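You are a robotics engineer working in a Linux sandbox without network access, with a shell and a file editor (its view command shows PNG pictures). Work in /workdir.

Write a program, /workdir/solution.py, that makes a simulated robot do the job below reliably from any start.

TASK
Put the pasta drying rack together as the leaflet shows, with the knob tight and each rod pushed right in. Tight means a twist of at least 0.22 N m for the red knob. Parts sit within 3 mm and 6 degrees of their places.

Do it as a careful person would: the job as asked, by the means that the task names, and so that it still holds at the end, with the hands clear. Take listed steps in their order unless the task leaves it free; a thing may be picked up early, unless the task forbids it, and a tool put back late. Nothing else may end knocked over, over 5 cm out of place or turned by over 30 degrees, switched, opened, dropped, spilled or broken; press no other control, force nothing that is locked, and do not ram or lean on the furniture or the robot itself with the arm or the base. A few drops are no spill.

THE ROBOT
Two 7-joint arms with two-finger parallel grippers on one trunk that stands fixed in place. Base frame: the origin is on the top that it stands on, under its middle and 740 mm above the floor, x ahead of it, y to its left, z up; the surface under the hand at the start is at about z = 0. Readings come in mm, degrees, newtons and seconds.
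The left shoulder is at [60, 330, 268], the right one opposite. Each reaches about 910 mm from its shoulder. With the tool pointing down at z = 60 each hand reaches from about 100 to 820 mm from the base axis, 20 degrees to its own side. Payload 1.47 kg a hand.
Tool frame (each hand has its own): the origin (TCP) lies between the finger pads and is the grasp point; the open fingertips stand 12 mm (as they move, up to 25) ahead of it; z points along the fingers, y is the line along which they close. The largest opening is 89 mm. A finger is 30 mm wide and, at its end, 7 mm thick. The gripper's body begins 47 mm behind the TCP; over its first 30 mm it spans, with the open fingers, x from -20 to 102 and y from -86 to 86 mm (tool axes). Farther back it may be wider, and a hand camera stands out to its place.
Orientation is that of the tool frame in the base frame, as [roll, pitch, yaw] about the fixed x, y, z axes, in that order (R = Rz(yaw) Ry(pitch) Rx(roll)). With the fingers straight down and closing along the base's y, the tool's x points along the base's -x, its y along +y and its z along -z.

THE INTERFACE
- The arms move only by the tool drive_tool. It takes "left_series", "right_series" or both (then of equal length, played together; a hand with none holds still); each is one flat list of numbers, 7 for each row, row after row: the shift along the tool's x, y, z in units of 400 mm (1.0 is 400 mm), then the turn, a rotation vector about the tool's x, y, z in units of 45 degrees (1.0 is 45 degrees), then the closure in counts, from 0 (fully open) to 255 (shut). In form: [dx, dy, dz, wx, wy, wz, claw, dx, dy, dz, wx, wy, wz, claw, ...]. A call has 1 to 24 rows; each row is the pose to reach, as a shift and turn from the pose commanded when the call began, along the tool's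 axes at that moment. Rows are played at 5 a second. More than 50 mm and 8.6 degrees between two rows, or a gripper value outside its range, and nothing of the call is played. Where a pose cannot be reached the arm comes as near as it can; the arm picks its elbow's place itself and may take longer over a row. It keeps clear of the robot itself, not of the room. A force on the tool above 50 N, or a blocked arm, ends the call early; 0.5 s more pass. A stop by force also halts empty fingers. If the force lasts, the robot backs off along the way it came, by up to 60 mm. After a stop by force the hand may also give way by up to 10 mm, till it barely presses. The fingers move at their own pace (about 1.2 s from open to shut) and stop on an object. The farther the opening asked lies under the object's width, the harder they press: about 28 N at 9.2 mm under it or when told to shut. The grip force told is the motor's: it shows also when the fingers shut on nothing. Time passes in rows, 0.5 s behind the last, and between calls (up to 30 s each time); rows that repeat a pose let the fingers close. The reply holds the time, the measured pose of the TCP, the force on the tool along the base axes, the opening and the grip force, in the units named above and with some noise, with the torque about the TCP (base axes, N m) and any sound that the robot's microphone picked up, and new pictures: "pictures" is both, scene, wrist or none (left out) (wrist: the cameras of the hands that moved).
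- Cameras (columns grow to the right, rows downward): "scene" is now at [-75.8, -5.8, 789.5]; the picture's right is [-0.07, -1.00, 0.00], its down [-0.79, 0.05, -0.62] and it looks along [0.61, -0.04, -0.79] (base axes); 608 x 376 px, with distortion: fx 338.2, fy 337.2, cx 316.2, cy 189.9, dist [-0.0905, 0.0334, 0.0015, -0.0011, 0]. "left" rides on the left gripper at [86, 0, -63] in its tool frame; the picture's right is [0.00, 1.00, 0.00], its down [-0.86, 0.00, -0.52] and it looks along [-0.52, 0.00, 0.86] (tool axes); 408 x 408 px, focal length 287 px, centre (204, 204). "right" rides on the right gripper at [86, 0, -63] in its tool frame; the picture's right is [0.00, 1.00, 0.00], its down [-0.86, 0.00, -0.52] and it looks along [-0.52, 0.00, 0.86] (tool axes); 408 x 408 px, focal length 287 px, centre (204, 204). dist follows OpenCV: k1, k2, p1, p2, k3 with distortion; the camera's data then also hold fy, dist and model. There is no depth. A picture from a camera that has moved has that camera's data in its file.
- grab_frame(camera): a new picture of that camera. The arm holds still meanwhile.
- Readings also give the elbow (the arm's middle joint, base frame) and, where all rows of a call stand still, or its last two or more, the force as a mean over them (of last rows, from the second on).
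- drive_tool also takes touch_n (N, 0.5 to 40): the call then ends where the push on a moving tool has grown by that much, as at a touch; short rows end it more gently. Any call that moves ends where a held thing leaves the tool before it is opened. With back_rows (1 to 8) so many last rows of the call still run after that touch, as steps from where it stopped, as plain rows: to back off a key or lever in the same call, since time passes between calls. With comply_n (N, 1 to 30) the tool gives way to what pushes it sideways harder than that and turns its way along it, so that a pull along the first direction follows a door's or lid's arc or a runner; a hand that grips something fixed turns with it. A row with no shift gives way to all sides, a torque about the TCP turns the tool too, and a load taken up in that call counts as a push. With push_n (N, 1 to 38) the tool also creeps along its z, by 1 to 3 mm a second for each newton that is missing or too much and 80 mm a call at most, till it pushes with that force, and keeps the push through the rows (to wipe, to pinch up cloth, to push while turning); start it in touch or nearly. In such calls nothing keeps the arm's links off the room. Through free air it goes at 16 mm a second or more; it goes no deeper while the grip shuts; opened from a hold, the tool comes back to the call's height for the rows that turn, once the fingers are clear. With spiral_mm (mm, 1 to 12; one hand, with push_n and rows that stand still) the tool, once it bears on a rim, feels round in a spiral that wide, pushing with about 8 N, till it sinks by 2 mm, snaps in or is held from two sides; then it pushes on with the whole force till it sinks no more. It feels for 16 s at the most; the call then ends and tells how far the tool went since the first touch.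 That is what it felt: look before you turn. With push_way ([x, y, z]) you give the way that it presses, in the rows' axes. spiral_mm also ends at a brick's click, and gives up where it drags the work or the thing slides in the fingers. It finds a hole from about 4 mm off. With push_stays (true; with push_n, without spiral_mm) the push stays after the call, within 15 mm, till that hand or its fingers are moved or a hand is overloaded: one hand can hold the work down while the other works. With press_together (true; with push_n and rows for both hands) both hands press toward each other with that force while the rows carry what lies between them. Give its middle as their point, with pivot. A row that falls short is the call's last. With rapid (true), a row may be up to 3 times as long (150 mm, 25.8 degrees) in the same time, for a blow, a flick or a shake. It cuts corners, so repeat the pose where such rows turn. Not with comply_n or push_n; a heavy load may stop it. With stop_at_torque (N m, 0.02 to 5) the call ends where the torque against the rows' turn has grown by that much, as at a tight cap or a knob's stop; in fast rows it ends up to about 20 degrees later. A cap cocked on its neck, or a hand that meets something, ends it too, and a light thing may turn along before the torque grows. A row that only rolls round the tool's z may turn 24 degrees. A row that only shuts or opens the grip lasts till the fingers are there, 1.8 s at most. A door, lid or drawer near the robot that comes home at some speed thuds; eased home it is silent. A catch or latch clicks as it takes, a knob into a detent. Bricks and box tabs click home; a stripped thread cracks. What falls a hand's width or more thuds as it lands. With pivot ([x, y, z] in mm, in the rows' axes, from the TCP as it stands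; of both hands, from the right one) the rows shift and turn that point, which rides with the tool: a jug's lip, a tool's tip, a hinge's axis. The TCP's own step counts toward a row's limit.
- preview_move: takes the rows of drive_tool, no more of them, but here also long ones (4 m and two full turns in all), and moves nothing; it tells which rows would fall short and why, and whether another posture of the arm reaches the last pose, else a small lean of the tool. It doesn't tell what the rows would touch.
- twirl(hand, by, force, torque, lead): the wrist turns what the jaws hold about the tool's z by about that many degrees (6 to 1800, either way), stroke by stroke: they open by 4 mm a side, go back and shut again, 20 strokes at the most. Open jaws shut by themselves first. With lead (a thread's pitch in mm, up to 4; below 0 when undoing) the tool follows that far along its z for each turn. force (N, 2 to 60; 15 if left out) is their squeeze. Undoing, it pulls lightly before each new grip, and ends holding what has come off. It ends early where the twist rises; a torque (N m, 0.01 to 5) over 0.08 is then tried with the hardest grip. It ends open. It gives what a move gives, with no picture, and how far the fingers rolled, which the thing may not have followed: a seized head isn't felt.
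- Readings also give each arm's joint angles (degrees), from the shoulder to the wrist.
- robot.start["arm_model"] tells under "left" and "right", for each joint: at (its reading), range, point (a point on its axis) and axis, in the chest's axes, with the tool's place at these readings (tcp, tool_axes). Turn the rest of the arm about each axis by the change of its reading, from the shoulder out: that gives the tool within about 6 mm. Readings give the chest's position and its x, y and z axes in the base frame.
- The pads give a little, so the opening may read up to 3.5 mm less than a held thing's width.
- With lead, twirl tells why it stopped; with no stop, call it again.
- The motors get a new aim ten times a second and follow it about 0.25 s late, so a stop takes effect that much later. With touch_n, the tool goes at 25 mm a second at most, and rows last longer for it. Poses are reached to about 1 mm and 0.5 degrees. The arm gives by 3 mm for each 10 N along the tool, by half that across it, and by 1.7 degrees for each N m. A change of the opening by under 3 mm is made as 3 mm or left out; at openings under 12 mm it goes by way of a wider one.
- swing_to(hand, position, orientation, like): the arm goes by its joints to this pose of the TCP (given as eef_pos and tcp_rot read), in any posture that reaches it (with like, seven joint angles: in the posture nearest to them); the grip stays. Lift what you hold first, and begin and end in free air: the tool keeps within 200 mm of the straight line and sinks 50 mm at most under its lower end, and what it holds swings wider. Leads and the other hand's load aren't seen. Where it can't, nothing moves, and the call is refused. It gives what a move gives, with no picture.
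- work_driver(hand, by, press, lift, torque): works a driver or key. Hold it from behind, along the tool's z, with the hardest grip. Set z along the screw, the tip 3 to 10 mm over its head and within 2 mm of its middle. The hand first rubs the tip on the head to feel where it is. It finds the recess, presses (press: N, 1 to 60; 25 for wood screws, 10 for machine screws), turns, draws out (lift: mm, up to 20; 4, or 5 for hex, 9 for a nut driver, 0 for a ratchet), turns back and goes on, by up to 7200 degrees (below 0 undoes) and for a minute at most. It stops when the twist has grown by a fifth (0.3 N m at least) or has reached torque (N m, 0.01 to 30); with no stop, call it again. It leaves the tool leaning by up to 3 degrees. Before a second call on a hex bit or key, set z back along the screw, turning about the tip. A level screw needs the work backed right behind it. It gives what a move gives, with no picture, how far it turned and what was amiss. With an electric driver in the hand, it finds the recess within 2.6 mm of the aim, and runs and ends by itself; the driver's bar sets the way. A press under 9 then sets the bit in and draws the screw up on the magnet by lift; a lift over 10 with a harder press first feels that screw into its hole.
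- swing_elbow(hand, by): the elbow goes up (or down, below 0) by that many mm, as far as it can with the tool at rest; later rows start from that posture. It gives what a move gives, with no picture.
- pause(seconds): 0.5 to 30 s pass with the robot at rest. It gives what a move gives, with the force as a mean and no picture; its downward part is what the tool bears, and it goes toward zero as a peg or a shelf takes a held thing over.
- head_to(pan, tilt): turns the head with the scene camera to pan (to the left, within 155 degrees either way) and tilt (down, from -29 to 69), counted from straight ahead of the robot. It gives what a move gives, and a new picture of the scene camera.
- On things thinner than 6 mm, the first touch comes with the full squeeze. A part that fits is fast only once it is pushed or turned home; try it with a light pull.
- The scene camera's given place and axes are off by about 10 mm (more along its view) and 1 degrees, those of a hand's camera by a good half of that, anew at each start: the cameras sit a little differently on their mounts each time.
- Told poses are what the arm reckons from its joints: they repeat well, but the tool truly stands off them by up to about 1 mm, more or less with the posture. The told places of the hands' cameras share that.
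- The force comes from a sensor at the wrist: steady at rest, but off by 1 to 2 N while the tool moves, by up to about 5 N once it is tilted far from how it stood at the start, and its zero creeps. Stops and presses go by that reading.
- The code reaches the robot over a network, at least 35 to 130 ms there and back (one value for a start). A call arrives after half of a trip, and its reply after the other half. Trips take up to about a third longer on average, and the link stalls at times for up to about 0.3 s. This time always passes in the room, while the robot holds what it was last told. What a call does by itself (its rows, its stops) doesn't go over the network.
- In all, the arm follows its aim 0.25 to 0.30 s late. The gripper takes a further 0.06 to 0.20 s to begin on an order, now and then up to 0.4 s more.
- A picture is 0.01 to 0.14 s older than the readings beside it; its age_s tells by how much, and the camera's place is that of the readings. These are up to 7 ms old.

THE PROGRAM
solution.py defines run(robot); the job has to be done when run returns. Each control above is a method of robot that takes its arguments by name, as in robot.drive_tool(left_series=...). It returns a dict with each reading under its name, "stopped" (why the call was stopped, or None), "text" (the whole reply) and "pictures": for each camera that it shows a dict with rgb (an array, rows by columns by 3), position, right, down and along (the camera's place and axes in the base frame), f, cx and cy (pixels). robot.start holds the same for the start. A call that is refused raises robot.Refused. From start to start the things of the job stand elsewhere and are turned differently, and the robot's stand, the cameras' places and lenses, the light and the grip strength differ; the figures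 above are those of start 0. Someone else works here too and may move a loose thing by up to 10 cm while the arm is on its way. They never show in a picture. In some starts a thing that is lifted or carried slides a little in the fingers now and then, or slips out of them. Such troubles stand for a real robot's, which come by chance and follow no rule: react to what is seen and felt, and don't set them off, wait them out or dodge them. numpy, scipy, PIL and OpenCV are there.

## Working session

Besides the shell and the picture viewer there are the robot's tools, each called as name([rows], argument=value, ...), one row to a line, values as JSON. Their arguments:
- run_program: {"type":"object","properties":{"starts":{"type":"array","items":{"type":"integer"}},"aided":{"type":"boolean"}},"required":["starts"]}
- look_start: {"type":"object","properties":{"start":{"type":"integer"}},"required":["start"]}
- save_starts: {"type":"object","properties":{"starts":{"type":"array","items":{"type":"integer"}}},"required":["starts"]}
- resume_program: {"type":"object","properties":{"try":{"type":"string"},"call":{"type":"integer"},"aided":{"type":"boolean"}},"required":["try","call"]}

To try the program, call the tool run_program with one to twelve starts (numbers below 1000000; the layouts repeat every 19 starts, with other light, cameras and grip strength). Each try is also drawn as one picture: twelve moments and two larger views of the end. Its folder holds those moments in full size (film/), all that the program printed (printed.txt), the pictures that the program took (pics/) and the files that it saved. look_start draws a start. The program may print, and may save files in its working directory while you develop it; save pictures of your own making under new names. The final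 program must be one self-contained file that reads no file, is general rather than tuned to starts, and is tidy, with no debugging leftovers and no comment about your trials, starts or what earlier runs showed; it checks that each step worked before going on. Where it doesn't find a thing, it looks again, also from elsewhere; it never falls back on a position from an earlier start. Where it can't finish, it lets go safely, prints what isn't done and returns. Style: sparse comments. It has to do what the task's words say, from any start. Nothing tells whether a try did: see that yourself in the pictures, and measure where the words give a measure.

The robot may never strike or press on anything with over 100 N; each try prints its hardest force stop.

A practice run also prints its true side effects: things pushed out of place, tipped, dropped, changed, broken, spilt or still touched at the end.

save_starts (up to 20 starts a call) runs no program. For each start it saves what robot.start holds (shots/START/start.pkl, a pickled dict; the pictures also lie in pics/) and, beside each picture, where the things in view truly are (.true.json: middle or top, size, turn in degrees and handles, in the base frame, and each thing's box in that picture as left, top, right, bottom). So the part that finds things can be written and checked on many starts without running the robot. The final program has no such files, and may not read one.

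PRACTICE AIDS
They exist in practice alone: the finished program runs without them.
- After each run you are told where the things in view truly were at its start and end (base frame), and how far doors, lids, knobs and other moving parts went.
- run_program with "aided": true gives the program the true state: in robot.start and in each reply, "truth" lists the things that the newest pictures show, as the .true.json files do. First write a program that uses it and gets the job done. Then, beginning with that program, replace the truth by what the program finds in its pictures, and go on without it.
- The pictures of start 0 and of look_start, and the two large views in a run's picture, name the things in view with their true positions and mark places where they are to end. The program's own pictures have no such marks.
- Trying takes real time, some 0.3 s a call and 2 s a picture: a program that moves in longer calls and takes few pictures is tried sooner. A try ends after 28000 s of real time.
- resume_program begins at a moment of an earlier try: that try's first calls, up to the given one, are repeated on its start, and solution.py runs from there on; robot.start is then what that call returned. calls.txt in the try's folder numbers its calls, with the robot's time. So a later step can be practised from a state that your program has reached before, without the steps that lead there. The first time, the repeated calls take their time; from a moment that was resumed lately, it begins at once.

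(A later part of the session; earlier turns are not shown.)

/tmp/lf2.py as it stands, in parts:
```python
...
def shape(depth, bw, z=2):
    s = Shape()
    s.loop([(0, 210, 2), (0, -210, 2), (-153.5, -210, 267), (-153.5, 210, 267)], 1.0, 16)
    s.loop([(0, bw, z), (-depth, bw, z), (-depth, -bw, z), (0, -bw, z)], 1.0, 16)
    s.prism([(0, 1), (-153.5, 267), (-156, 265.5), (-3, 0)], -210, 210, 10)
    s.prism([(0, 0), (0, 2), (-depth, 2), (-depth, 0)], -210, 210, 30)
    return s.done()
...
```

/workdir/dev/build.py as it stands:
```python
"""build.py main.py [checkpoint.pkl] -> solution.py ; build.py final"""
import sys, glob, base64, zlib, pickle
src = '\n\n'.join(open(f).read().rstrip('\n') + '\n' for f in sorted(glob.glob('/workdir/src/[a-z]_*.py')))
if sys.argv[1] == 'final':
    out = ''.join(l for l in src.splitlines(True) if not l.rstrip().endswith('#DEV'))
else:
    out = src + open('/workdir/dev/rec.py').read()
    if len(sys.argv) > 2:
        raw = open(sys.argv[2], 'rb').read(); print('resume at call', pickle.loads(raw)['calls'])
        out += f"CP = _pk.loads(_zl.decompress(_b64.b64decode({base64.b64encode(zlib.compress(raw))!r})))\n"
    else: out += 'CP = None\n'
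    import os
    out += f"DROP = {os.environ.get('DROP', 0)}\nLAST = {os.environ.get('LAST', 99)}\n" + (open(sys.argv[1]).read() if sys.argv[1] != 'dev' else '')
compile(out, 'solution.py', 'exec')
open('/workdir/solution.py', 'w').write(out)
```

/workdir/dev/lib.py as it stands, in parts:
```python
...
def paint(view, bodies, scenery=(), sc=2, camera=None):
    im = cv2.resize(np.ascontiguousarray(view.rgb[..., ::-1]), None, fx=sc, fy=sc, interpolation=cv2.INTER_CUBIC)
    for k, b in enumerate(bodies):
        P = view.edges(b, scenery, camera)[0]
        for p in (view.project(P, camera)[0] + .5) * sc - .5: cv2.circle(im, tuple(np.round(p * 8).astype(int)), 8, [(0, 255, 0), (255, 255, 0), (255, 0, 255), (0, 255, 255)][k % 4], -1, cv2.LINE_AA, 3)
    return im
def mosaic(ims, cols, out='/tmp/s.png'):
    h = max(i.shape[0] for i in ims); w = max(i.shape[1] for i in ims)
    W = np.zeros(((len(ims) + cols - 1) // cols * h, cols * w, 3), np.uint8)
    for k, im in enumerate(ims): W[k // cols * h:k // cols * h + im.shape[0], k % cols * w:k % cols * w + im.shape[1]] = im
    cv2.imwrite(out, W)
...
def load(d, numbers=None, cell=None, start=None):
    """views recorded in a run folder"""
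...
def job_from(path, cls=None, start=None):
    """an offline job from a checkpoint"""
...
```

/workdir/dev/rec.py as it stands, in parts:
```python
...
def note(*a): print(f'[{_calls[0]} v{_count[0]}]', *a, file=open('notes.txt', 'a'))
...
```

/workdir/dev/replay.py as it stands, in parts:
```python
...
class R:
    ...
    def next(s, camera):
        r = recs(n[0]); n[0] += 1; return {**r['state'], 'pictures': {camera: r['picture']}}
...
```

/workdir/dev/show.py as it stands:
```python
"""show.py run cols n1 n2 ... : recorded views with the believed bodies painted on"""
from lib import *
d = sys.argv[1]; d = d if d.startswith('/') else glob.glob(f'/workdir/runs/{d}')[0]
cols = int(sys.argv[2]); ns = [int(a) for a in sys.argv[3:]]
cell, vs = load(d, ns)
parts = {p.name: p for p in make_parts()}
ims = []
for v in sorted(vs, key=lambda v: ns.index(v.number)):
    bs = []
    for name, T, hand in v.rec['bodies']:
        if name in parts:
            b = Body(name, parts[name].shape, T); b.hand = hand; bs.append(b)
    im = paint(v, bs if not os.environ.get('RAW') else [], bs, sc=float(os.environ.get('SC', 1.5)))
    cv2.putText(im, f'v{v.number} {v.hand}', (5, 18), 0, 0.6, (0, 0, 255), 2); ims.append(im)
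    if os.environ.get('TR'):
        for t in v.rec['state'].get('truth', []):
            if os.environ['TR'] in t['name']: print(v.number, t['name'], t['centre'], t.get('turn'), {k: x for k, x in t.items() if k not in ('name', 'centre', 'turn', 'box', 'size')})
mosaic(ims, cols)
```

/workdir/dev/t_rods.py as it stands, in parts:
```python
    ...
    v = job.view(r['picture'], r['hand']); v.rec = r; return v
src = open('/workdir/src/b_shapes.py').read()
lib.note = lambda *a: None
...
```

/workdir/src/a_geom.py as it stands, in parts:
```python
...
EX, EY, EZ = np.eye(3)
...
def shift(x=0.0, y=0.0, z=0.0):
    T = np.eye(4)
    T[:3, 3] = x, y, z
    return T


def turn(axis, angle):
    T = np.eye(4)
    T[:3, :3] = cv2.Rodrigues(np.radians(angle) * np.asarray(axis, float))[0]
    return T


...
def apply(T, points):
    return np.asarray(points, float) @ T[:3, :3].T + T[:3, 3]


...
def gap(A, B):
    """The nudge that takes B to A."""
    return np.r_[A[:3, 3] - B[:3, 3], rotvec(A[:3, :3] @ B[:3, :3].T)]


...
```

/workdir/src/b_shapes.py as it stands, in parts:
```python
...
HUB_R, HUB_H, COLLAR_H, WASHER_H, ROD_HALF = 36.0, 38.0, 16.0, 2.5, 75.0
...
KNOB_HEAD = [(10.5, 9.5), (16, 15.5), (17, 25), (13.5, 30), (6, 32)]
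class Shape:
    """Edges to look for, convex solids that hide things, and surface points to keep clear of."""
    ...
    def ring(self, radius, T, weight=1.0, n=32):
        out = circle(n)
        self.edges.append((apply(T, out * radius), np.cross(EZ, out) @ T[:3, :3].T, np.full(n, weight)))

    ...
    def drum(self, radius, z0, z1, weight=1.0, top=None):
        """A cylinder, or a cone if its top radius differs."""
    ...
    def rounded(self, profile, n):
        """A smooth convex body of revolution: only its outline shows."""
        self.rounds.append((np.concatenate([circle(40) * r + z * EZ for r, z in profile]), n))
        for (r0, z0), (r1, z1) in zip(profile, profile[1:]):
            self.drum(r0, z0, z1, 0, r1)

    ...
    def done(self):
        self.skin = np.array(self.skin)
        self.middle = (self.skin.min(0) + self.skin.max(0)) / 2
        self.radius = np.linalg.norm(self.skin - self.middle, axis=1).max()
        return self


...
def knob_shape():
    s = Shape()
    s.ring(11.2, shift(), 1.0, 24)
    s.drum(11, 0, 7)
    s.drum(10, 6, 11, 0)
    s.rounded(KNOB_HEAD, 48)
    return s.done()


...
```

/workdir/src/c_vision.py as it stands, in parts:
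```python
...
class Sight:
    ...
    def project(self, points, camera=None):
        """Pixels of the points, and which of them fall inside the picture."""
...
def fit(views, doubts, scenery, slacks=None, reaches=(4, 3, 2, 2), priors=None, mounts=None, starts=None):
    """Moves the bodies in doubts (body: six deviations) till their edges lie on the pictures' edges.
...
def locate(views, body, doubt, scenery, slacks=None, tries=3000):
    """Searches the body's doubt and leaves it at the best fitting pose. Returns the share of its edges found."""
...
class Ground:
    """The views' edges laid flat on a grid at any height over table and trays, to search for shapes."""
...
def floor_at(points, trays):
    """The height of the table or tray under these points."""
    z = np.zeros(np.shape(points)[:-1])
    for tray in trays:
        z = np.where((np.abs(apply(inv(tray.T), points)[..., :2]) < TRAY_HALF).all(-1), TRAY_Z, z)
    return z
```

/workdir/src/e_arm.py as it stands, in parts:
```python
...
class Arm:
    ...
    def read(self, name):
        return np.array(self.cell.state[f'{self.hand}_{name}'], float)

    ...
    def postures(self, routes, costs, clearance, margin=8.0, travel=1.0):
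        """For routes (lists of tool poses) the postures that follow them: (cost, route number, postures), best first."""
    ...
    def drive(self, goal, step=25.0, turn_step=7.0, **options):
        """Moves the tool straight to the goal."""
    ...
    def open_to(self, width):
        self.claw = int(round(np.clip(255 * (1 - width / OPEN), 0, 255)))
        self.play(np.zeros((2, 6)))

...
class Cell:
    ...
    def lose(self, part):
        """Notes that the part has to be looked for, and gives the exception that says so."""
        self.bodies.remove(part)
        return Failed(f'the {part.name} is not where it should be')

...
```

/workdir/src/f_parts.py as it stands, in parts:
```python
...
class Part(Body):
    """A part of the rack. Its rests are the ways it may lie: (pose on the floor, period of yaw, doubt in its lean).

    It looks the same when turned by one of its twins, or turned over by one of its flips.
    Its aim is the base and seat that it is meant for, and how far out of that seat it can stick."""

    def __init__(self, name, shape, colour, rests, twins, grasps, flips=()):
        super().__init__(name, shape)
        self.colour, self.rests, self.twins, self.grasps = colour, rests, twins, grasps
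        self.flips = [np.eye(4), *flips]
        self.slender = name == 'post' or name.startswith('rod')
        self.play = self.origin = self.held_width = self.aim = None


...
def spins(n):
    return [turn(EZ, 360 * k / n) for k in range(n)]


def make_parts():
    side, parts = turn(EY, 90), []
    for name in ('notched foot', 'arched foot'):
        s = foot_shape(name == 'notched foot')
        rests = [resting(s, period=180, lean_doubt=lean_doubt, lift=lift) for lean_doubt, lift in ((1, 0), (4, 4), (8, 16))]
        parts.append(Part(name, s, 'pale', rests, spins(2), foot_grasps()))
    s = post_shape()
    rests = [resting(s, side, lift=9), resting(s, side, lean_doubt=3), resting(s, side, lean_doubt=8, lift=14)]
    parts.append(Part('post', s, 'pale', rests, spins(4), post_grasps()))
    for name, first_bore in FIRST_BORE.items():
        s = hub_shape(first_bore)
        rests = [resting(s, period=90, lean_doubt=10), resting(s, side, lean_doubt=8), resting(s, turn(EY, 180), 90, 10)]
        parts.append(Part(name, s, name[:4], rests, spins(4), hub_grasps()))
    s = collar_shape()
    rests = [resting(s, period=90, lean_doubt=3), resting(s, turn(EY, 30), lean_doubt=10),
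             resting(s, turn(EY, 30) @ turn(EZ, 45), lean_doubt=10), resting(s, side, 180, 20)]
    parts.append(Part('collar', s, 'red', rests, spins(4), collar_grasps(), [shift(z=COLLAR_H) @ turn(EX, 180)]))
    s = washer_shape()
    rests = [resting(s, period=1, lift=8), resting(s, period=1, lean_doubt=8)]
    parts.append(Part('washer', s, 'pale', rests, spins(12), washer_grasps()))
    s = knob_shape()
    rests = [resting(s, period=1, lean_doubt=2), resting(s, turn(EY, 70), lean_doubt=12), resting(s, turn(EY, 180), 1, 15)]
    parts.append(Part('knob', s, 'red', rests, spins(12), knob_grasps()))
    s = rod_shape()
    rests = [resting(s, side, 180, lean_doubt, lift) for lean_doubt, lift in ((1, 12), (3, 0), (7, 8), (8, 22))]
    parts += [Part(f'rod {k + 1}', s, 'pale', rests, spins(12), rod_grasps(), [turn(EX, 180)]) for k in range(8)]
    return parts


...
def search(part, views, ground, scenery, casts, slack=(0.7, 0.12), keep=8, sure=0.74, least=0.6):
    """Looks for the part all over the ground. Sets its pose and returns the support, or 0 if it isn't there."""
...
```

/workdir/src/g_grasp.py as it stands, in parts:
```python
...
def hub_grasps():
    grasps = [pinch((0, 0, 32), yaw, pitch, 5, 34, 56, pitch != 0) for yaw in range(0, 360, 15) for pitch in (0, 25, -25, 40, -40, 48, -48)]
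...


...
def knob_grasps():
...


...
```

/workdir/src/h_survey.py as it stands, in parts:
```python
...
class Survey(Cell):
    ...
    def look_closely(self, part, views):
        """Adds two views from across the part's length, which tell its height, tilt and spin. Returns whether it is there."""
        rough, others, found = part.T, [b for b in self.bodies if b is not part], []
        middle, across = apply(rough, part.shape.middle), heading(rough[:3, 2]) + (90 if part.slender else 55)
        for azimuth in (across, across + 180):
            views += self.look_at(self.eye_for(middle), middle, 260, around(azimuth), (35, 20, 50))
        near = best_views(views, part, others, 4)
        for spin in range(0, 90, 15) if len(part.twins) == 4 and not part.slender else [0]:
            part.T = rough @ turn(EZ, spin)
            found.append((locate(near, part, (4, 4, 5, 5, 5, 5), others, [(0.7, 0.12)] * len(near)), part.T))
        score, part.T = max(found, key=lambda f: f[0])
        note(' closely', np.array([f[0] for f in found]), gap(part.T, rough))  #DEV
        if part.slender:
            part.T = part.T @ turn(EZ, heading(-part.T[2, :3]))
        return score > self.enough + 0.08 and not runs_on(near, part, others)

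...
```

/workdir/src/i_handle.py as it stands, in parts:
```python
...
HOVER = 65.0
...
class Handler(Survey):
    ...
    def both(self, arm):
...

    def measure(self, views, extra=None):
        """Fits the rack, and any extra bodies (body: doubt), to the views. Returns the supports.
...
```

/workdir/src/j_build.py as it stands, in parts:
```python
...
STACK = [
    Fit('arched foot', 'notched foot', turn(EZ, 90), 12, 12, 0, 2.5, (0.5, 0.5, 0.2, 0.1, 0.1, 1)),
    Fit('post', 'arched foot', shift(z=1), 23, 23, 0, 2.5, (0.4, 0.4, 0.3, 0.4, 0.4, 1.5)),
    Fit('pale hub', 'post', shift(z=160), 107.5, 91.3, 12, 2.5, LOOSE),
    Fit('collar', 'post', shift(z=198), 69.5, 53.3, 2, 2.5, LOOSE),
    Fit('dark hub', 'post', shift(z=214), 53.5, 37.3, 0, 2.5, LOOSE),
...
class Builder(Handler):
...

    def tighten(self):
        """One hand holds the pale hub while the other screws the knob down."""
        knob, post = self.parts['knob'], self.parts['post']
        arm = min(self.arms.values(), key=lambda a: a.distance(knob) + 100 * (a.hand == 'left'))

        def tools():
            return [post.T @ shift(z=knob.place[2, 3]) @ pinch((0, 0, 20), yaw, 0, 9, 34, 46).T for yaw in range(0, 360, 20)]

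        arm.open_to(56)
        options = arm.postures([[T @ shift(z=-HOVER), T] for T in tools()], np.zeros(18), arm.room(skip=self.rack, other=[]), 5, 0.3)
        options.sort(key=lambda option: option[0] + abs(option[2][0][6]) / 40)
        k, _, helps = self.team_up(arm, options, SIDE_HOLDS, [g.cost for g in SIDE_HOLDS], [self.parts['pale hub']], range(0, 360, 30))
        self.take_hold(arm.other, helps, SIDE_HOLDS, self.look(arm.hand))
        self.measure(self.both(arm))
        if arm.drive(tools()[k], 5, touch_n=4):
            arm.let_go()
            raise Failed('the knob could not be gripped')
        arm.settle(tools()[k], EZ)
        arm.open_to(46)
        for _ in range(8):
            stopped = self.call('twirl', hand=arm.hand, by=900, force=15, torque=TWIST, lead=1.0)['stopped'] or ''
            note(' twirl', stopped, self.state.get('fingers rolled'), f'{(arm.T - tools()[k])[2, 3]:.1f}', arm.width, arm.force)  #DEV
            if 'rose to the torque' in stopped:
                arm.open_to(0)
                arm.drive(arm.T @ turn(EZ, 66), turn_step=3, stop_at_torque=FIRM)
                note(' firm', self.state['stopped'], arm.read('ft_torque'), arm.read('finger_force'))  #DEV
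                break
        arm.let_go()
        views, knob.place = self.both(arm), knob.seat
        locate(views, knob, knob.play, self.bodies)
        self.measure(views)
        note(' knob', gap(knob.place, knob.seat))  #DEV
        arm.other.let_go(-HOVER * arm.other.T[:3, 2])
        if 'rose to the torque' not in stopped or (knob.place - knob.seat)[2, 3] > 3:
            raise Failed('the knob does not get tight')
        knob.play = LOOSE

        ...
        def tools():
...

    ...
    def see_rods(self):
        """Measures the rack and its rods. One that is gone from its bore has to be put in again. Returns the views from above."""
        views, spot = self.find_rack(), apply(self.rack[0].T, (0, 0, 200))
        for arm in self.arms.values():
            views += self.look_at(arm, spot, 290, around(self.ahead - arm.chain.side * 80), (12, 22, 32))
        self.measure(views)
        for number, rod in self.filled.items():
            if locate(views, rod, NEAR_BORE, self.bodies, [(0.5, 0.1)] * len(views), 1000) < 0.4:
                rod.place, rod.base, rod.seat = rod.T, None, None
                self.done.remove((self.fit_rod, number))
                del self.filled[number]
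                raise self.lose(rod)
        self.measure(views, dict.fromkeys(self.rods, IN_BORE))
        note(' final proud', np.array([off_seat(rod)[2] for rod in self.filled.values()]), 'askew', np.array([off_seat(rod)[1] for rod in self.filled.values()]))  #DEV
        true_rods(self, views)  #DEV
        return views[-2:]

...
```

```bash
cd /workdir; cat runs/061_start165/printed.txt | cut -c1-200; grep -v "tray shows" runs/061_start165/notes.txt | cut -c1-170 | head -50
```

```text
[321 v0] == 8 fitting the knob t=592 real=667 cpu=1 rss=87
[324 v1] take knob: right cost 6.2 w34 tilt 44 seen 0.52 [-2.95 -0.6  -0.53 -0.73 -1.02 -0.05]
[324 v1] MISHAP Failed('the knob is not where it should be') | None | take < tip_over < fit_part < build
[324 v1] == 8 fitting the knob t=600 real=680 cpu=6 rss=163
[329 v3]    0.77/0.77/981: notc 0.85 arch 0.79 post 0.76 pale 0.76 dark 0.75 coll 0.71 wash 0.66 [ 0.14 -0.01 -0.11  0.    0.07  0.38]
[333 v5] find knob at [ 530.84 -212.33    0.  ] 0.76 [ 531.18 -213.76    5.42] [-0.02 -0.    1.  ]
[337 v7]  closely [0.78] [-0.27  0.36 -4.93  0.14 -0.05 -1.02]
[340 v8] take knob: right cost 3.5 w34 tilt 1 seen 0.63 [-0.05  0.02 -0.11  0.09 -0.03 -0.03]
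[343 v9]  between the fingers 0.57 [ 0.15 -0.27  0.32  0.2   0.81  0.09]
[346 v10]  width 33.9 in hand 0.48 0.43 [ 0.89 -0.14  0.78 -0.02  0.41 -0.1 ]
[347 v10]  carried to [ 510.9 -190.8   91. ]
[351 v10]  watch (180, 340, 85, 0) blur 0.20
[353 v12]  width 33.9 in hand 0.43 0.39 [ 1.44  0.24 -0.76 -0.45  1.34  0.13]
[353 v12]  wide [0.45 0.42 0.39 0.39 0.38 0.38] [ 1.44  0.24 -0.76 -0.45  1.34  0.13]
[353 v12]    0.75/0.75/538: notc 0.82 arch 0.75 post 0.51 pale 0.73 dark 0.79 coll 0.46 wash 0.76 knob 0.44 [ 0.46 -0.71 -0.41 -0.02 -0.11  0.32] [-0.27 -0.23  0.05  0.47
[356 v14]    0.76/0.76/531: notc 0.82 arch 0.78 post 0.52 pale 0.78 dark 0.78 coll 0.56 wash 0.75 knob 0.44 [ 0.07 -0.06  0.05  0.02 -0.12 -0.13] [-0.05 -0.06  0.33 -0.03
[363 v14]  down False [ 0.41  0.18  3.75 -0.15  0.27 -0.11] [-0.6  0.1 -0.4]
[367 v16]    0.77/0.77/478: notc 0.82 arch 0.79 post 0.49 pale 0.76 dark 0.78 coll 0.52 wash 0.76 knob 0.48 [ 0.09  0.14 -0.16 -0.03  0.08 -0.21] [-0.18 -0.47  0.43  1.04
[367 v16]  off [-0.41 -0.04  4.29  1.41 -1.31 30.67]
[367 v16] == 9 tightening the knob t=669 real=774 cpu=27 rss=183
[375 v17]  team [ 0. -0. -1.] aide [-0.36 -0.93 -0.09] 67
[376 v18]    0.72/0.72/463: notc 0.82 arch 0.79 post 0.77 pale 0.75 dark 0.75 coll 0.62 wash 0.39 knob 0.51 [-0.33  0.25 -0.6  -0.73 -0.92  0.03]
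[381 v18]  hold None 71.7 [-1.3  2.7 -0.8]
[383 v20]    0.68/0.68/285: notc 0.61 arch 0.64 post 0.81 pale 0.72 dark 0.73 coll 0.00 wash 0.43 knob 0.44 [ 0.29 -1.13 -0.66  0.03 -0.51 -0.53]
[388 v20]  twirl  900.0 -0.4 50.4 [-0.5  0.5 -0.6]
[389 v20]    ! twirl heard: thud, thud, thud
[389 v20]    ! twirl stopped: the grip shut on nothing
[389 v20]  twirl the grip shut on nothing 370.0 -0.8 0.0 [-0.1  0.3  0.3]
[390 v20]    ! twirl stopped: the jaws are shut, and hold nothing
[390 v20]  twirl the jaws are shut, and hold nothing 0.0 -0.9 0.0 [-0.3  0.4 -0.4]
[391 v20]    ! twirl stopped: the jaws are shut, and hold nothing
[391 v20]  twirl the jaws are shut, and hold nothing 0.0 -0.9 0.0 [-0.5  0.3 -0.3]
[392 v20]    ! twirl stopped: the jaws are shut, and hold nothing
[392 v20]  twirl the jaws are shut, and hold nothing 0.0 -0.9 0.0 [-0.3  0.4 -0.2]
[393 v20]    ! twirl stopped: the jaws are shut, and hold nothing
[393 v20]  twirl the jaws are shut, and hold nothing 0.0 -0.9 0.0 [-0.3  0.5 -0.3]
[394 v20]    ! twirl stopped: the jaws are shut, and hold nothing
[394 v20]  twirl the jaws are shut, and hold nothing 0.0 -0.9 0.0 [-0.3  0.3 -0.1]
[395 v20]    ! twirl stopped: the jaws are shut, and hold nothing
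[395 v20]  twirl the jaws are shut, and hold nothing 0.0 -0.9 0.0 [-0.3  0.5 -0.1]
[399 v22]    0.61/0.63/288: notc 0.57 arch 0.42 post 0.80 pale 0.73 dark 0.76 coll 0.00 wash 0.46 knob 0.21 [ 0.47  0.39  0.61 -0.14  0.26 -0.05]
[399 v22]  knob [  0.1   -0.22 -11.57   0.23   0.08   1.04]
[401 v22] MISHAP Failed('the knob does not get tight') | None | tighten < build
[401 v22] == 9 tightening the knob t=826 real=1135 cpu=35 rss=183
[407 v24]    0.76/0.76/917: notc 0.86 arch 0.81 post 0.80 pale 0.79 dark 0.79 coll 0.71 wash 0.78 knob 0.11 [-0.81  0.25 -0.44  0.07 -0.39 -1.22]
[414 v25]  team [ 0.  0. -1.] aide [-0.65 -0.75 -0.09] 50
[415 v26]    0.68/0.68/484: notc 0.75 arch 0.84 post 0.71 pale 0.73 dark 0.80 coll 0.53 wash 0.41 knob 0.20 [-0.01 -0.14  0.04  0.03  0.43 -0.13]
[419 v26]  hold None 71.7 [-1.4  2.2 -0.7]
[421 v28]    0.60/0.60/316: notc 0.62 arch 0.24 post 0.74 pale 0.69 dark 0.73 coll 0.00 wash 0.39 knob 0.23 [ 0.61 -0.5   0.07  0.1  -0.   -1.26]
[429 v28]  twirl  900.0 2.2 13.5 [-0.3  0.4 -0.6]
```

```bash
cd /workdir/dev; OMP_NUM_THREADS=1 SC=1.2 python3 show.py 061_start165 4 0 3 4 5 6 7 9 11; grep -n "KNOB_HEAD" ../src/b_shapes.py | head -2; sed -n '/def rounded/,/def /p' ../src/b_shapes.py; sed -n '/^class Shape/,/def line/p' ../src/b_shapes.py
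```

```text
9:KNOB_HEAD = [(10.5, 9.5), (16, 15.5), (17, 25), (13.5, 30), (6, 32)]
203:    s.rounded(KNOB_HEAD, 48)
    def rounded(self, profile, n):
        """A smooth convex body of revolution: only its outline shows."""
        self.rounds.append((np.concatenate([circle(40) * r + z * EZ for r, z in profile]), n))
        for (r0, z0), (r1, z1) in zip(profile, profile[1:]):
            self.drum(r0, z0, z1, 0, r1)

    def samples(self, eye):
class Shape:
    """Edges to look for, convex solids that hide things, and surface points to keep clear of."""

    def __init__(self):
        self.edges, self.drums, self.rounds, self.mouths, self.solids, self.skin = [], [], [], [], [], []

    def line(self, a, b, weight=1.0, spacing=4.0):
```

View /tmp/s.png

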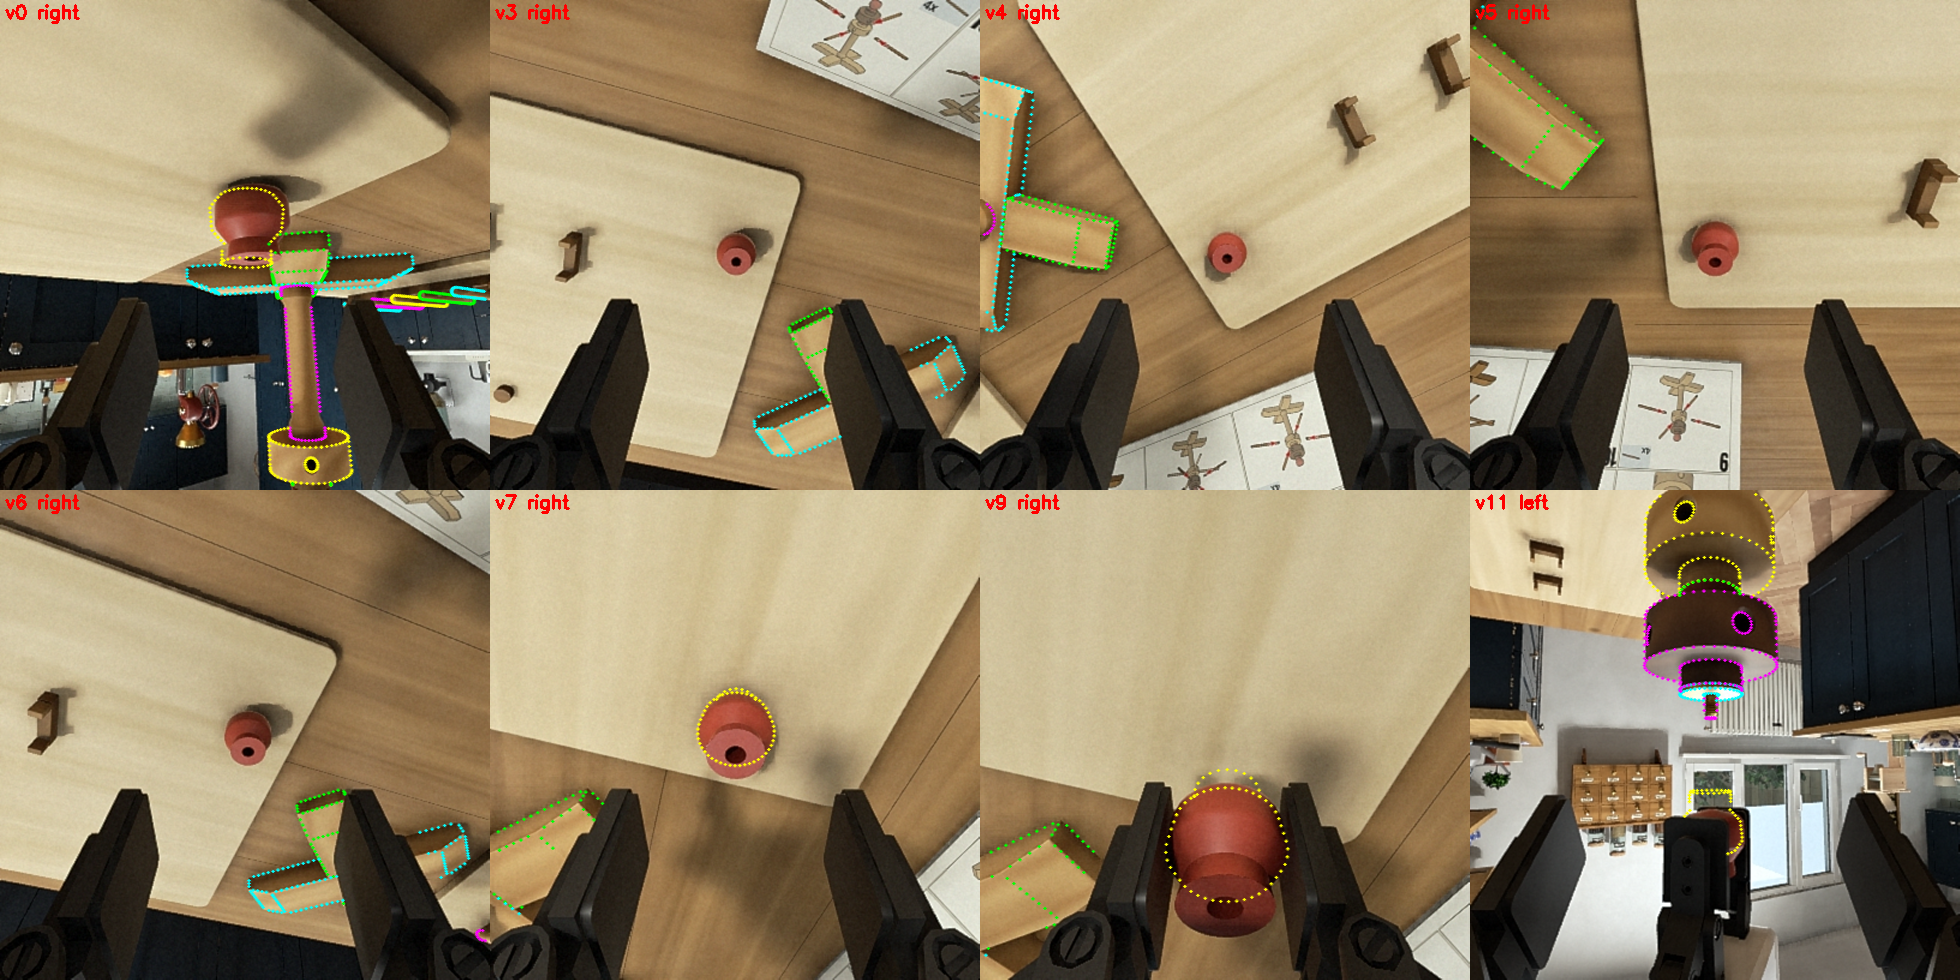

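```bash
cd /workdir; for d in runs/058_* runs/059_*; do awk '/== 9 tight/{f=1} /== 10 /{f=0} f' $d/notes.txt | grep -o "knob 0\.[0-9]*" | cut -c6- | tr '\n' ' '; echo -n "| "; done; echo; grep -h "twirl" runs/059_start12[0-3]/notes.txt | cut -c1-170
```

```text
0.59 0.54 0.50 | 0.73 0.65 0.58 | 0.64 0.60 0.51 | 0.63 0.58 0.54 | 0.63 0.59 0.54 | 0.74 0.71 0.58 | 0.66 0.61 0.54 | 0.72 0.68 0.68 | 0.67 0.60 0.59 | 0.62 0.62 0.53 | 0.56 0.60 0.53 | 0.61 0.57 0.46 | 0.64 0.68 0.61 | 0.64 0.70 0.59 | 0.61 0.60 0.50 | 0.66 0.63 0.65 | 0.68 0.64 0.54 | 0.74 0.66 0.66 | 0.55 0.55 0.54 | 0.66 0.56 0.57 | 0.61 0.52 0.55 | 0.60 0.60 0.67 | 0.64 0.71 0.57 | | 
[300 v87]  twirl  900.0 -2.6 50.4 [ 0.1 -0.4 -0.6]
[301 v87]  twirl  900.0 -5.2 50.0 [ 0.  -0.2 -0.5]
[302 v87]    ! twirl stopped: the twist at the wrist rose to the torque asked for
[302 v87]  twirl the twist at the wrist rose to the torque asked for 386.0 -6.5 49.1 [ 0.  -0.3 -0.6]
[305 v96]  twirl  900.0 -2.0 50.1 [-0.3  0.   0.4]
[306 v96]  twirl  900.0 -3.5 49.3 [-0.2  0.2  0.1]
[307 v96]    ! twirl stopped: the twist at the wrist rose to the torque asked for
[307 v96]  twirl the twist at the wrist rose to the torque asked for 388.0 -5.6 49.3 [-0.2  0.1  0.3]
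[291 v87]  twirl  900.0 -2.3 49.2 [0.2 0.3 0.6]
[292 v87]  twirl  900.0 -4.5 49.2 [0.5 0.5 0.7]
[293 v87]    ! twirl stopped: the twist at the wrist rose to the torque asked for
[293 v87]  twirl the twist at the wrist rose to the torque asked for 391.0 -6.7 49.2 [0.4 0.3 0.6]
[314 v96]  twirl  900.0 -1.8 50.4 [ 0.4 -0.3  0.1]
[315 v96]  twirl  900.0 -4.0 50.4 [ 0.5 -0.2  0.1]
[316 v96]    ! twirl stopped: the twist at the wrist rose to the torque asked for
[316 v96]  twirl the twist at the wrist rose to the torque asked for 385.0 -6.2 49.9 [ 0.2 -0.1  0. ]
```

```bash
cd /workdir; python3 - <<'E'
p='/workdir/src/b_shapes.py'; s=open(p).read()
s=s.replace("    s.ring(11.2, shift(), 1.0, 24)\n","    s.ring(11.2, shift(), 1.0, 24)\n    s.ring(3.3, shift(), 1.0, 16)\n")
open(p,'w').write(s)
E
cd dev; cat > t_knob.py <<'E'
from lib import *
job = job_from('/workdir/runs/059_start165/cp_m321.pkl'); k = job.parts['knob']; others = [b for b in job.bodies if b is not k]
vs = load('/workdir/runs/061_start165', [0, 3, 4, 5, 6, 7, 8])[1]
near = vs[1:5]
rough = shift(531.18, -213.76, 5.42)
for r in (2.8, 3.1, 3.4, 3.8):
    s = Shape(); s.ring(11.2, shift(), 1.0, 24); s.ring(r, shift(), 1.0, 16); s.drum(11, 0, 7); s.drum(10, 6, 11, 0); s.rounded(KNOB_HEAD, 48); k.shape = s.done()
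    for T in (np.eye(4), shift(z=42) @ turn(EX, 180)):
        k.T = rough @ T; sc = locate(near, k, (4, 4, 5, 5, 5, 5), others, [(0.7, 0.12)] * 4); P = apply(k.T, k.shape.skin)
        print(r, round(sc, 2), k.T[:3, 3], k.T[:3, 2], (P[:, 2] < floor_at(P, job.trays) - 4).mean())
    T0 = k.T
    for v in (vs[0], vs[5], vs[6]):
        k.T = T0; print('   ', round(locate([v], k, (1.5, 1.5, 0.6, 1, 1, 2), others, tries=600), 2), gap(k.T, T0))
k.T = T0
ims = []
for v in (vs[0], vs[3], vs[5], vs[6]):
    im = paint(v, [k], [], sc=5); u = (v.project(apply(k.T, k.shape.middle)[None])[0][0] * 5).astype(int); ims.append(im[max(u[1]-250,0):u[1]+250, u[0]-250:u[0]+250])
mosaic(ims, 4)
E
OMP_NUM_THREADS=1 python3 t_knob.py
```

```text
2.8 0.77 [ 530.85 -213.42    0.46] [-0.02 -0.    1.  ] 0.0915032679738562
2.8 0.67 [ 530.86 -214.27   42.89] [-0.05  0.03 -1.  ] 0.0
    0.62 [ 0.11  0.47 -0.39  0.23 -1.62 -0.27]
    0.56 [ 0.43  0.11  0.54  0.41  0.31 -0.53]
    0.48 [ 0.86 -0.09 -0.13  0.6  -0.17 -0.22]
3.1 0.77 [ 530.85 -213.42    0.46] [-0.02 -0.    1.  ] 0.0915032679738562
3.1 0.67 [ 530.35 -214.03   43.01] [-0.02  0.02 -1.  ] 0.0
    0.66 [ 0.29  0.34 -0.54  0.55 -0.89 -0.42]
    0.55 [ 0.62 -0.48  0.43  1.67  0.88 -0.67]
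    0.48 [ 0.88 -0.47 -0.18  0.88  0.36 -0.18]
3.4 0.77 [ 530.85 -213.42    0.46] [-0.02 -0.    1.  ] 0.0915032679738562
3.4 0.7 [ 530.36 -213.73   42.71] [-0.03  0.   -1.  ] 0.0
    0.66 [ 0.29  0.24 -0.35  1.07 -1.02 -0.23]
    0.59 [ 0.73  0.38  0.33  0.09  1.13 -0.53]
    0.49 [ 0.74 -0.37  0.08  0.14 -0.22 -0.42]
3.8 0.77 [ 530.85 -213.42    0.46] [-0.02 -0.    1.  ] 0.0915032679738562
3.8 0.73 [ 530.19 -213.73   42.26] [-0.02  0.01 -1.  ] 0.0
    0.66 [ 0.49  0.59 -0.09  0.8  -0.85 -0.16]
    0.63 [ 0.63 -0.06  0.61  1.02  0.93 -0.49]
    0.55 [ 1.24 -0.21  0.31 -0.06  1.11 -0.66]
```

View /tmp/s.png

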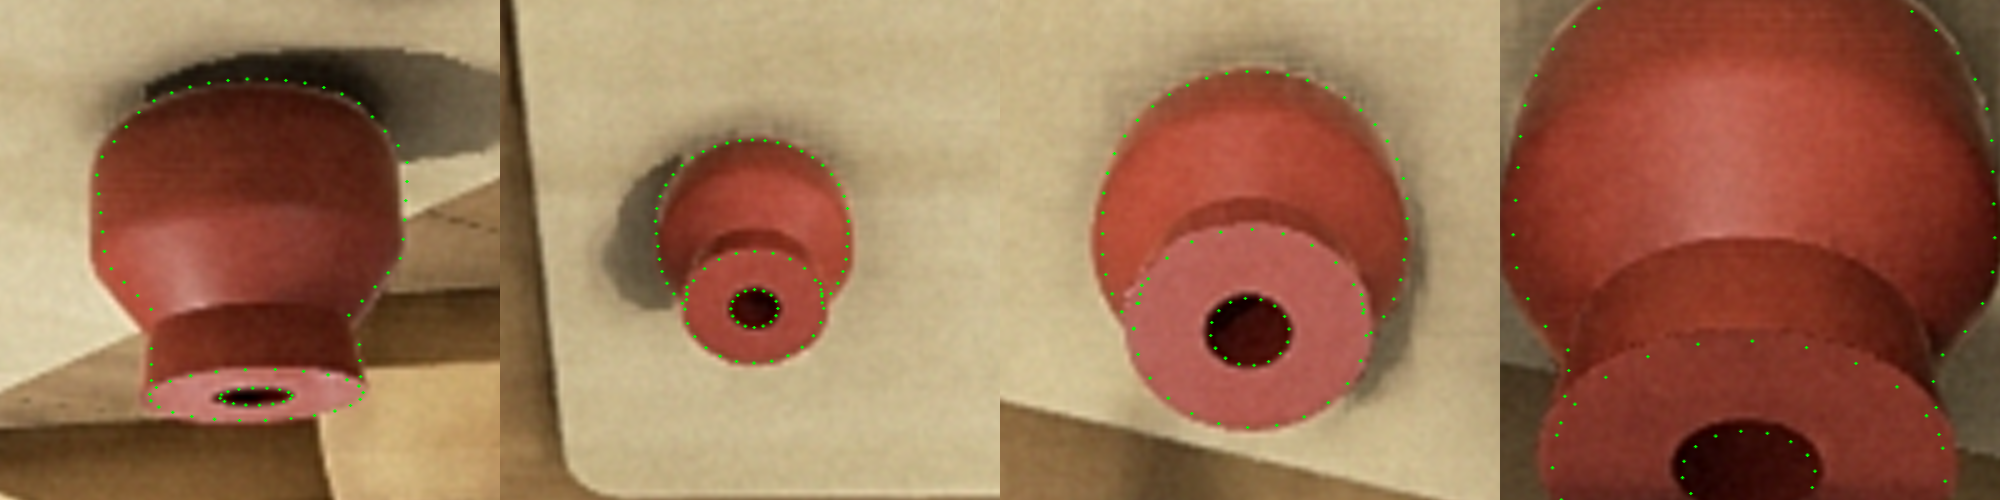

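```bash
cd /workdir/dev; cat > t_knob2.py <<'E'
from lib import *
import re
job = job_from('/workdir/runs/059_start165/cp_m321.pkl'); k = job.parts['knob']
def shape(p):
    s = Shape(); s.ring(p[0], shift(), 1.0, 24); s.ring(p[1], shift(), 1.0, 16); s.drum(p[2], 0, 7); s.drum(10, 6, 11, 0)
    s.rounded([(p[3], 9), (p[4], p[5]), (p[6], p[7]), (p[8], 30), (p[9], 32)], 48); return s.done()
sets = []
vs = load('/workdir/runs/061_start165', [0, 5, 6, 7, 8])[1]
sets.append((vs, shift(530.3, -213.7, 42) @ turn(EX, 180), 2.0))
for run in ('059_start120', '059_start122', '059_start128'):
    n = int(re.search(r'v(\d+)\] take knob', open(f'/workdir/runs/{run}/notes.txt').read())[1])
    vs = load(f'/workdir/runs/{run}', [n - 1, n])[1]
    T = next(T for name, T, hand in vs[1].rec['bodies'] if name == 'knob'); sets.append((vs, T, 0.5))
    n = int(re.findall(r'v(\d+)\]  knob', open(f'/workdir/runs/{run}/notes.txt').read())[0])
    vs = load(f'/workdir/runs/{run}', [n + 0, n + 1])[1]
    T = next(T for name, T, hand in vs[1].rec['bodies'] if name == 'knob'); sets.append((vs, T, 0.5))
def score(p, show=False):
    k.shape = shape(p); out = []
    for vs, T, w in sets:
        k.T = T; out.append(fit(vs, {k: (1.5, 1.5, 1.5, 1, 1, 1)}, [], [(0.5, 0.1)] * len(vs), (3, 2, 2), {k: T})[k].share)
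        if show: print(round(out[-1], 2), gap(k.T, T))
    return np.array(out) @ [s[2] for s in sets] / sum(s[2] for s in sets)
p = np.array([11.2, 3.8, 11, 10.5, 16, 15.5, 17, 25, 13.5, 6.]); best = score(p, True); print(best)
for step in (0.6, 0.6, 0.3):
    for i in range(len(p)):
        for d in (step, -step):
            for _ in range(3):
                q = p.copy(); q[i] += d * (2 if i in (5, 7, 9) else 1); sc = score(q)
                if sc <= best + 0.001: break
                p, best = q, sc
    print(p, best, time.process_time(), flush=True)
score(p, True)
E
OMP_NUM_THREADS=1 timeout 500 python3 t_knob2.py
```

```text
0.65 [ 0.15 -0.24  0.46  1.45  0.64 -0.24]
0.68 [-0.33 -0.75  0.65 -0.2   0.86 -0.37]
0.62 [-0.69  0.12 -0.76  0.29  0.99 -0.01]
0.67 [ 0.64  0.44  1.42 -0.09  0.83 -0.26]
0.59 [ 0.25  0.48 -0.09 -0.06  0.33  0.02]
0.73 [ 0.01  0.11  0.5   0.08  0.3  -0.  ]
0.53 [ 0.1  -0.02 -0.67 -0.21 -0.27  0.01]
0.6400018947589909
[11.8  3.8 11.6 12.3 16.6 15.5 17.  25.  14.1  6. ] 0.7213157000984385 7.565209019
[11.8  3.8 11.6 11.7 16.6 15.5 17.  25.  14.1  6. ] 0.7279853891099898 12.617469665
[11.8  4.1 11.6 11.4 16.6 15.5 17.  25.  14.1  6. ] 0.7394482507374591 17.933070884
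0.79 [-0.05  0.2  -0.2   0.62  0.28 -0.01]
0.79 [ 0.02  0.33 -0.82 -1.01 -0.1   0.12]
0.63 [-0.32  0.29 -0.8   0.93  0.81 -0.01]
0.78 [-0.54 -0.31 -0.32 -0.17  0.81 -0.2 ]
0.65 [ 0.33  0.61 -0.13  0.5   0.49  0.09]
0.81 [-1.5   0.17 -1.28 -0.32  0.15 -0.1 ]
0.59 [ 0.18 -0.23 -0.41 -0.16 -0.04  0.01]
```

```bash
cd /workdir; python3 - <<'E'
def sub(p, *pairs):
    s=open('/workdir/src/'+p).read()
    for a,b in pairs:
        assert s.count(a)==1, (p,a,s.count(a))
        s=s.replace(a,b)
    open('/workdir/src/'+p,'w').write(s)
sub('b_shapes.py', ("KNOB_HEAD = [(10.5, 9.5), (16, 15.5), (17, 25), (13.5, 30), (6, 32)]","KNOB_HEAD = [(11.4, 9), (16.6, 15.5), (17, 25), (14.1, 30), (6, 32)]"),
    ("    s.ring(11.2, shift(), 1.0, 24)\n    s.ring(3.3, shift(), 1.0, 16)\n    s.drum(11, 0, 7)\n","    s.ring(11.8, shift(), 1.0, 24)\n    s.ring(4.1, shift(), 1.0, 16)\n    s.drum(11.6, 0, 7)\n"))
sub('f_parts.py',
    ("    It looks the same when turned by one of its twins, or turned over by one of its flips.\n",
     "    It looks the same when turned by one of its twins or turned over by one of its flips, and much the same in its guises.\n"),
    ("grasps, flips=()):","grasps, flips=(), guises=()):"),
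    ("        self.flips = [np.eye(4), *flips]\n","        self.flips, self.guises = [np.eye(4), *flips], [np.eye(4), *guises]\n"),
    ("    side, parts = turn(EY, 90), []\n","    side, askew, parts = turn(EY, 90), spins(24)[1:6], []\n"),
    ("spins(4), hub_grasps()))","spins(4), hub_grasps(), guises=askew))"),
    ("[shift(z=COLLAR_H) @ turn(EX, 180)]))","[shift(z=COLLAR_H) @ turn(EX, 180)], askew))"),
    ("spins(12), knob_grasps()))","spins(12), knob_grasps(), guises=[shift(z=42) @ turn(EX, 180)]))"))
sub('h_survey.py',
    ('''        for spin in range(0, 90, 15) if len(part.twins) == 4 and not part.slender else [0]:
            part.T = rough @ turn(EZ, spin)
            found.append((locate(near, part, (4, 4, 5, 5, 5, 5), others, [(0.7, 0.12)] * len(near)), part.T))
        score, part.T = max(found, key=lambda f: f[0])
        note(' closely', np.array([f[0] for f in found]), gap(part.T, rough))  #DEV
''','''        for guise in part.guises:
            part.T = rough @ guise
            score = locate(near, part, (4, 4, 5, 5, 5, 5), others, [(0.7, 0.12)] * len(near))
            skin = apply(part.T, part.shape.skin)
            sunk = (floor_at(skin, self.trays) - skin[:, 2]).max()
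            found.append((score - max(sunk - 3, 0) / 30, score, part.T))
        _, score, part.T = max(found, key=lambda f: f[0])
        note(' closely', np.array([f[:2] for f in found]).T.ravel(), gap(part.T, rough))  #DEV
'''))
sub('j_build.py',
    ('''    def tighten(self):
''','''    def undo(self, part, step):
        """Notes that a part has come off the rack, and gives the exception that says so."""
        part.place, part.base, part.seat = part.T, None, None
        self.done.remove(step)
        return self.lose(part)

    def tighten(self):
'''),
    ('''        arm.open_to(56)
        options = arm.postures([[T @ shift(z=-HOVER), T] for T in tools()]''','''        def check(views):
            if self.measure(views)[knob].share < 0.33:
                raise self.undo(knob, (self.fit_part, len(STACK) - 1))

        arm.open_to(56)
        options = arm.postures([[T @ shift(z=-HOVER), T] for T in tools()]'''),
    ('''        self.measure(self.both(arm))
        if arm.drive(tools()[k], 5, touch_n=4):''','''        check(self.both(arm))
        if arm.drive(tools()[k], 5, touch_n=4):'''),
    ('''arm.read('finger_force'))  #DEV
                break
''','''arm.read('finger_force'))  #DEV
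            if stopped or arm.width < 30:
                break
'''),
    ('''        self.measure(views)
        note(' knob', gap''','''        check(views)
        note(' knob', gap'''),
    ('''                rod.place, rod.base, rod.seat = rod.T, None, None
                self.done.remove((self.fit_rod, number))
                del self.filled[number]
                raise self.lose(rod)
''','''                del self.filled[number]
                raise self.undo(rod, (self.fit_rod, number))
'''))
E
cat runs/*/notes.txt | grep -o "! twirl stopped: .*" | sort | uniq -c; sed -n '/def tighten/,/def fix_stack/p' src/j_build.py | grep -v "#DEV"
```

```text
      3 ! twirl stopped: the grip shut on nothing
     10 ! twirl stopped: the jaws are shut, and hold nothing
    115 ! twirl stopped: the twist at the wrist rose to the torque asked for
    def tighten(self):
        """One hand holds the pale hub while the other screws the knob down."""
        knob, post = self.parts['knob'], self.parts['post']
        arm = min(self.arms.values(), key=lambda a: a.distance(knob) + 100 * (a.hand == 'left'))

        def tools():
            return [post.T @ shift(z=knob.place[2, 3]) @ pinch((0, 0, 20), yaw, 0, 9, 34, 46).T for yaw in range(0, 360, 20)]

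        def check(views):
            if self.measure(views)[knob].share < 0.33:
                raise self.undo(knob, (self.fit_part, len(STACK) - 1))

        arm.open_to(56)
        options = arm.postures([[T @ shift(z=-HOVER), T] for T in tools()], np.zeros(18), arm.room(skip=self.rack, other=[]), 5, 0.3)
        options.sort(key=lambda option: option[0] + abs(option[2][0][6]) / 40)
        k, _, helps = self.team_up(arm, options, SIDE_HOLDS, [g.cost for g in SIDE_HOLDS], [self.parts['pale hub']], range(0, 360, 30))
        self.take_hold(arm.other, helps, SIDE_HOLDS, self.look(arm.hand))
        check(self.both(arm))
        if arm.drive(tools()[k], 5, touch_n=4):
            arm.let_go()
            raise Failed('the knob could not be gripped')
        arm.settle(tools()[k], EZ)
        arm.open_to(46)
        for _ in range(8):
            stopped = self.call('twirl', hand=arm.hand, by=900, force=15, torque=TWIST, lead=1.0)['stopped'] or ''
            if 'rose to the torque' in stopped:
                arm.open_to(0)
                arm.drive(arm.T @ turn(EZ, 66), turn_step=3, stop_at_torque=FIRM)
            if stopped or arm.width < 30:
                break
        arm.let_go()
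        views, knob.place = self.both(arm), knob.seat
        locate(views, knob, knob.play, self.bodies)
        check(views)
        arm.other.let_go(-HOVER * arm.other.T[:3, 2])
        if 'rose to the torque' not in stopped or (knob.place - knob.seat)[2, 3] > 3:
            raise Failed('the knob does not get tight')
        knob.play = LOOSE

    def fix_stack(self):
```

```bash
cd /workdir; sed -i 's/            if stopped or arm.width < 30:/            if stopped:/' src/j_build.py; cd dev; cat > t_knob3.py <<'E'
from lib import *
import re
job = job_from('/workdir/runs/059_start165/cp_m321.pkl'); k = job.parts['knob']; job.bodies.remove(k); job.look_at = lambda *a: []
def trial(run, n):
    j = job_from(f'/workdir/runs/{run}/cp_01.pkl') if run[:3] != '061' else job
    k = j.parts['knob']; j.bodies = [b for b in j.bodies if b not in j.parts.values()]; j.look_at = lambda *a: []
    vs = load(f'/workdir/runs/{run}', range(n - 2, n + 2))[1]; spot = vs[2].camera[:3, 3] + 260 * vs[2].camera[:3, 2]
    sc = search(k, vs[:2], Ground(vs[:2], [spot - 260, spot + 260], 2, [], j.trays), j.bodies, j.casts)
    print(run, round(sc, 2), k.T[:3, 3], k.T[:3, 2]); print('  ', j.look_closely(k, vs), k.T[:3, 3], k.T[:3, 2])
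trial('061_start165', 5); trial('059_start165', 93); trial('058_start112', 90); trial('059_start131', 24)
for run in ('060_start24', '060_start20', '060_start33', '060_start27'):
    for m in re.finditer(r'v(\d+)\] find knob at .*? 0\.[5-9]', open(f'/workdir/runs/{run}/notes.txt').read()): trial(run, int(m[1]))
E
OMP_NUM_THREADS=1 python3 t_knob3.py
```

```text
061_start165 0.81 [ 529.97 -213.52   40.48] [-0.02 -0.01 -1.  ]
 closely [0.82 0.48 0.82 0.7 ] [ 0.05 -0.13  0.65  0.31 -0.67 -1.33]
   True [ 530.03 -213.65   41.12] [-0.01  0.   -1.  ]
059_start165 0.85 [ 532.78 -211.61   40.68] [ 0.   -0.03 -1.  ]
 closely [0.8  0.48 0.8  0.72] [ 0.41  0.26  0.39  1.15  0.01 -0.5 ]
   True [ 533.2  -211.35   41.08] [ 0.   -0.01 -1.  ]
058_start112 0.84 [ 555.05 -116.64    0.17] [0.01 0.02 1.  ]
 closely [0.82 0.48 0.82 0.48] [ 0.21  0.17 -0.96  0.18 -1.06 -1.11]
   True [ 555.25 -116.48   -0.79] [-0.01  0.02  1.  ]
059_start131 0.75 [ 655.58 -277.07    6.09] [-0.02  0.06  1.  ]
 closely [0.72 0.41 0.77 0.41] [ 0.99  0.8   0.63 -1.68 -1.26  2.78]
   True [ 656.57 -276.28    6.72] [-0.05  0.09  1.  ]
060_start24 0.77 [ 660.8  -223.24   17.24] [-0.48 -0.79  0.37]
 closely [0.71 0.4  0.71 0.4 ] [ 0.09  0.12  0.56 -0.19 -2.52  0.06]
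   True [ 660.89 -223.11   17.81] [-0.49 -0.79  0.35]
060_start20 0.79 [ 560.17 -206.99    8.79] [ 0.01 -0.    1.  ]
 closely [0.78 0.46 0.78 0.46] [ 0.12  0.16  0.14  0.37  0.09 -0.3 ]
   True [ 560.29 -206.83    8.93] [ 0.01 -0.01  1.  ]
060_start33 0.83 [ 645.47 -357.56    9.44] [-0.    0.01  1.  ]
 closely [0.81 0.53 0.81 0.53] [ 0.29 -0.27 -0.11 -1.03 -1.19  0.96]
   True [ 645.76 -357.83    9.33] [-0.02  0.03  1.  ]
060_start27 0.88 [ 645.39 -417.57    9.01] [0.01 0.02 1.  ]
 closely [0.89 0.52 0.89 0.52] [ 0.54 -0.46  0.61 -0.78 -1.2   1.03]
   True [ 645.94 -418.03    9.62] [-0.01  0.04  1.  ]
```

```bash
cd /workdir; rm -rf bak/ctx16a; cp -r src bak/ctx16a; LAST=10 python3 dev/build.py dev runs/059_start165/cp_m321.pkl
```

```text
resume at call 321
```

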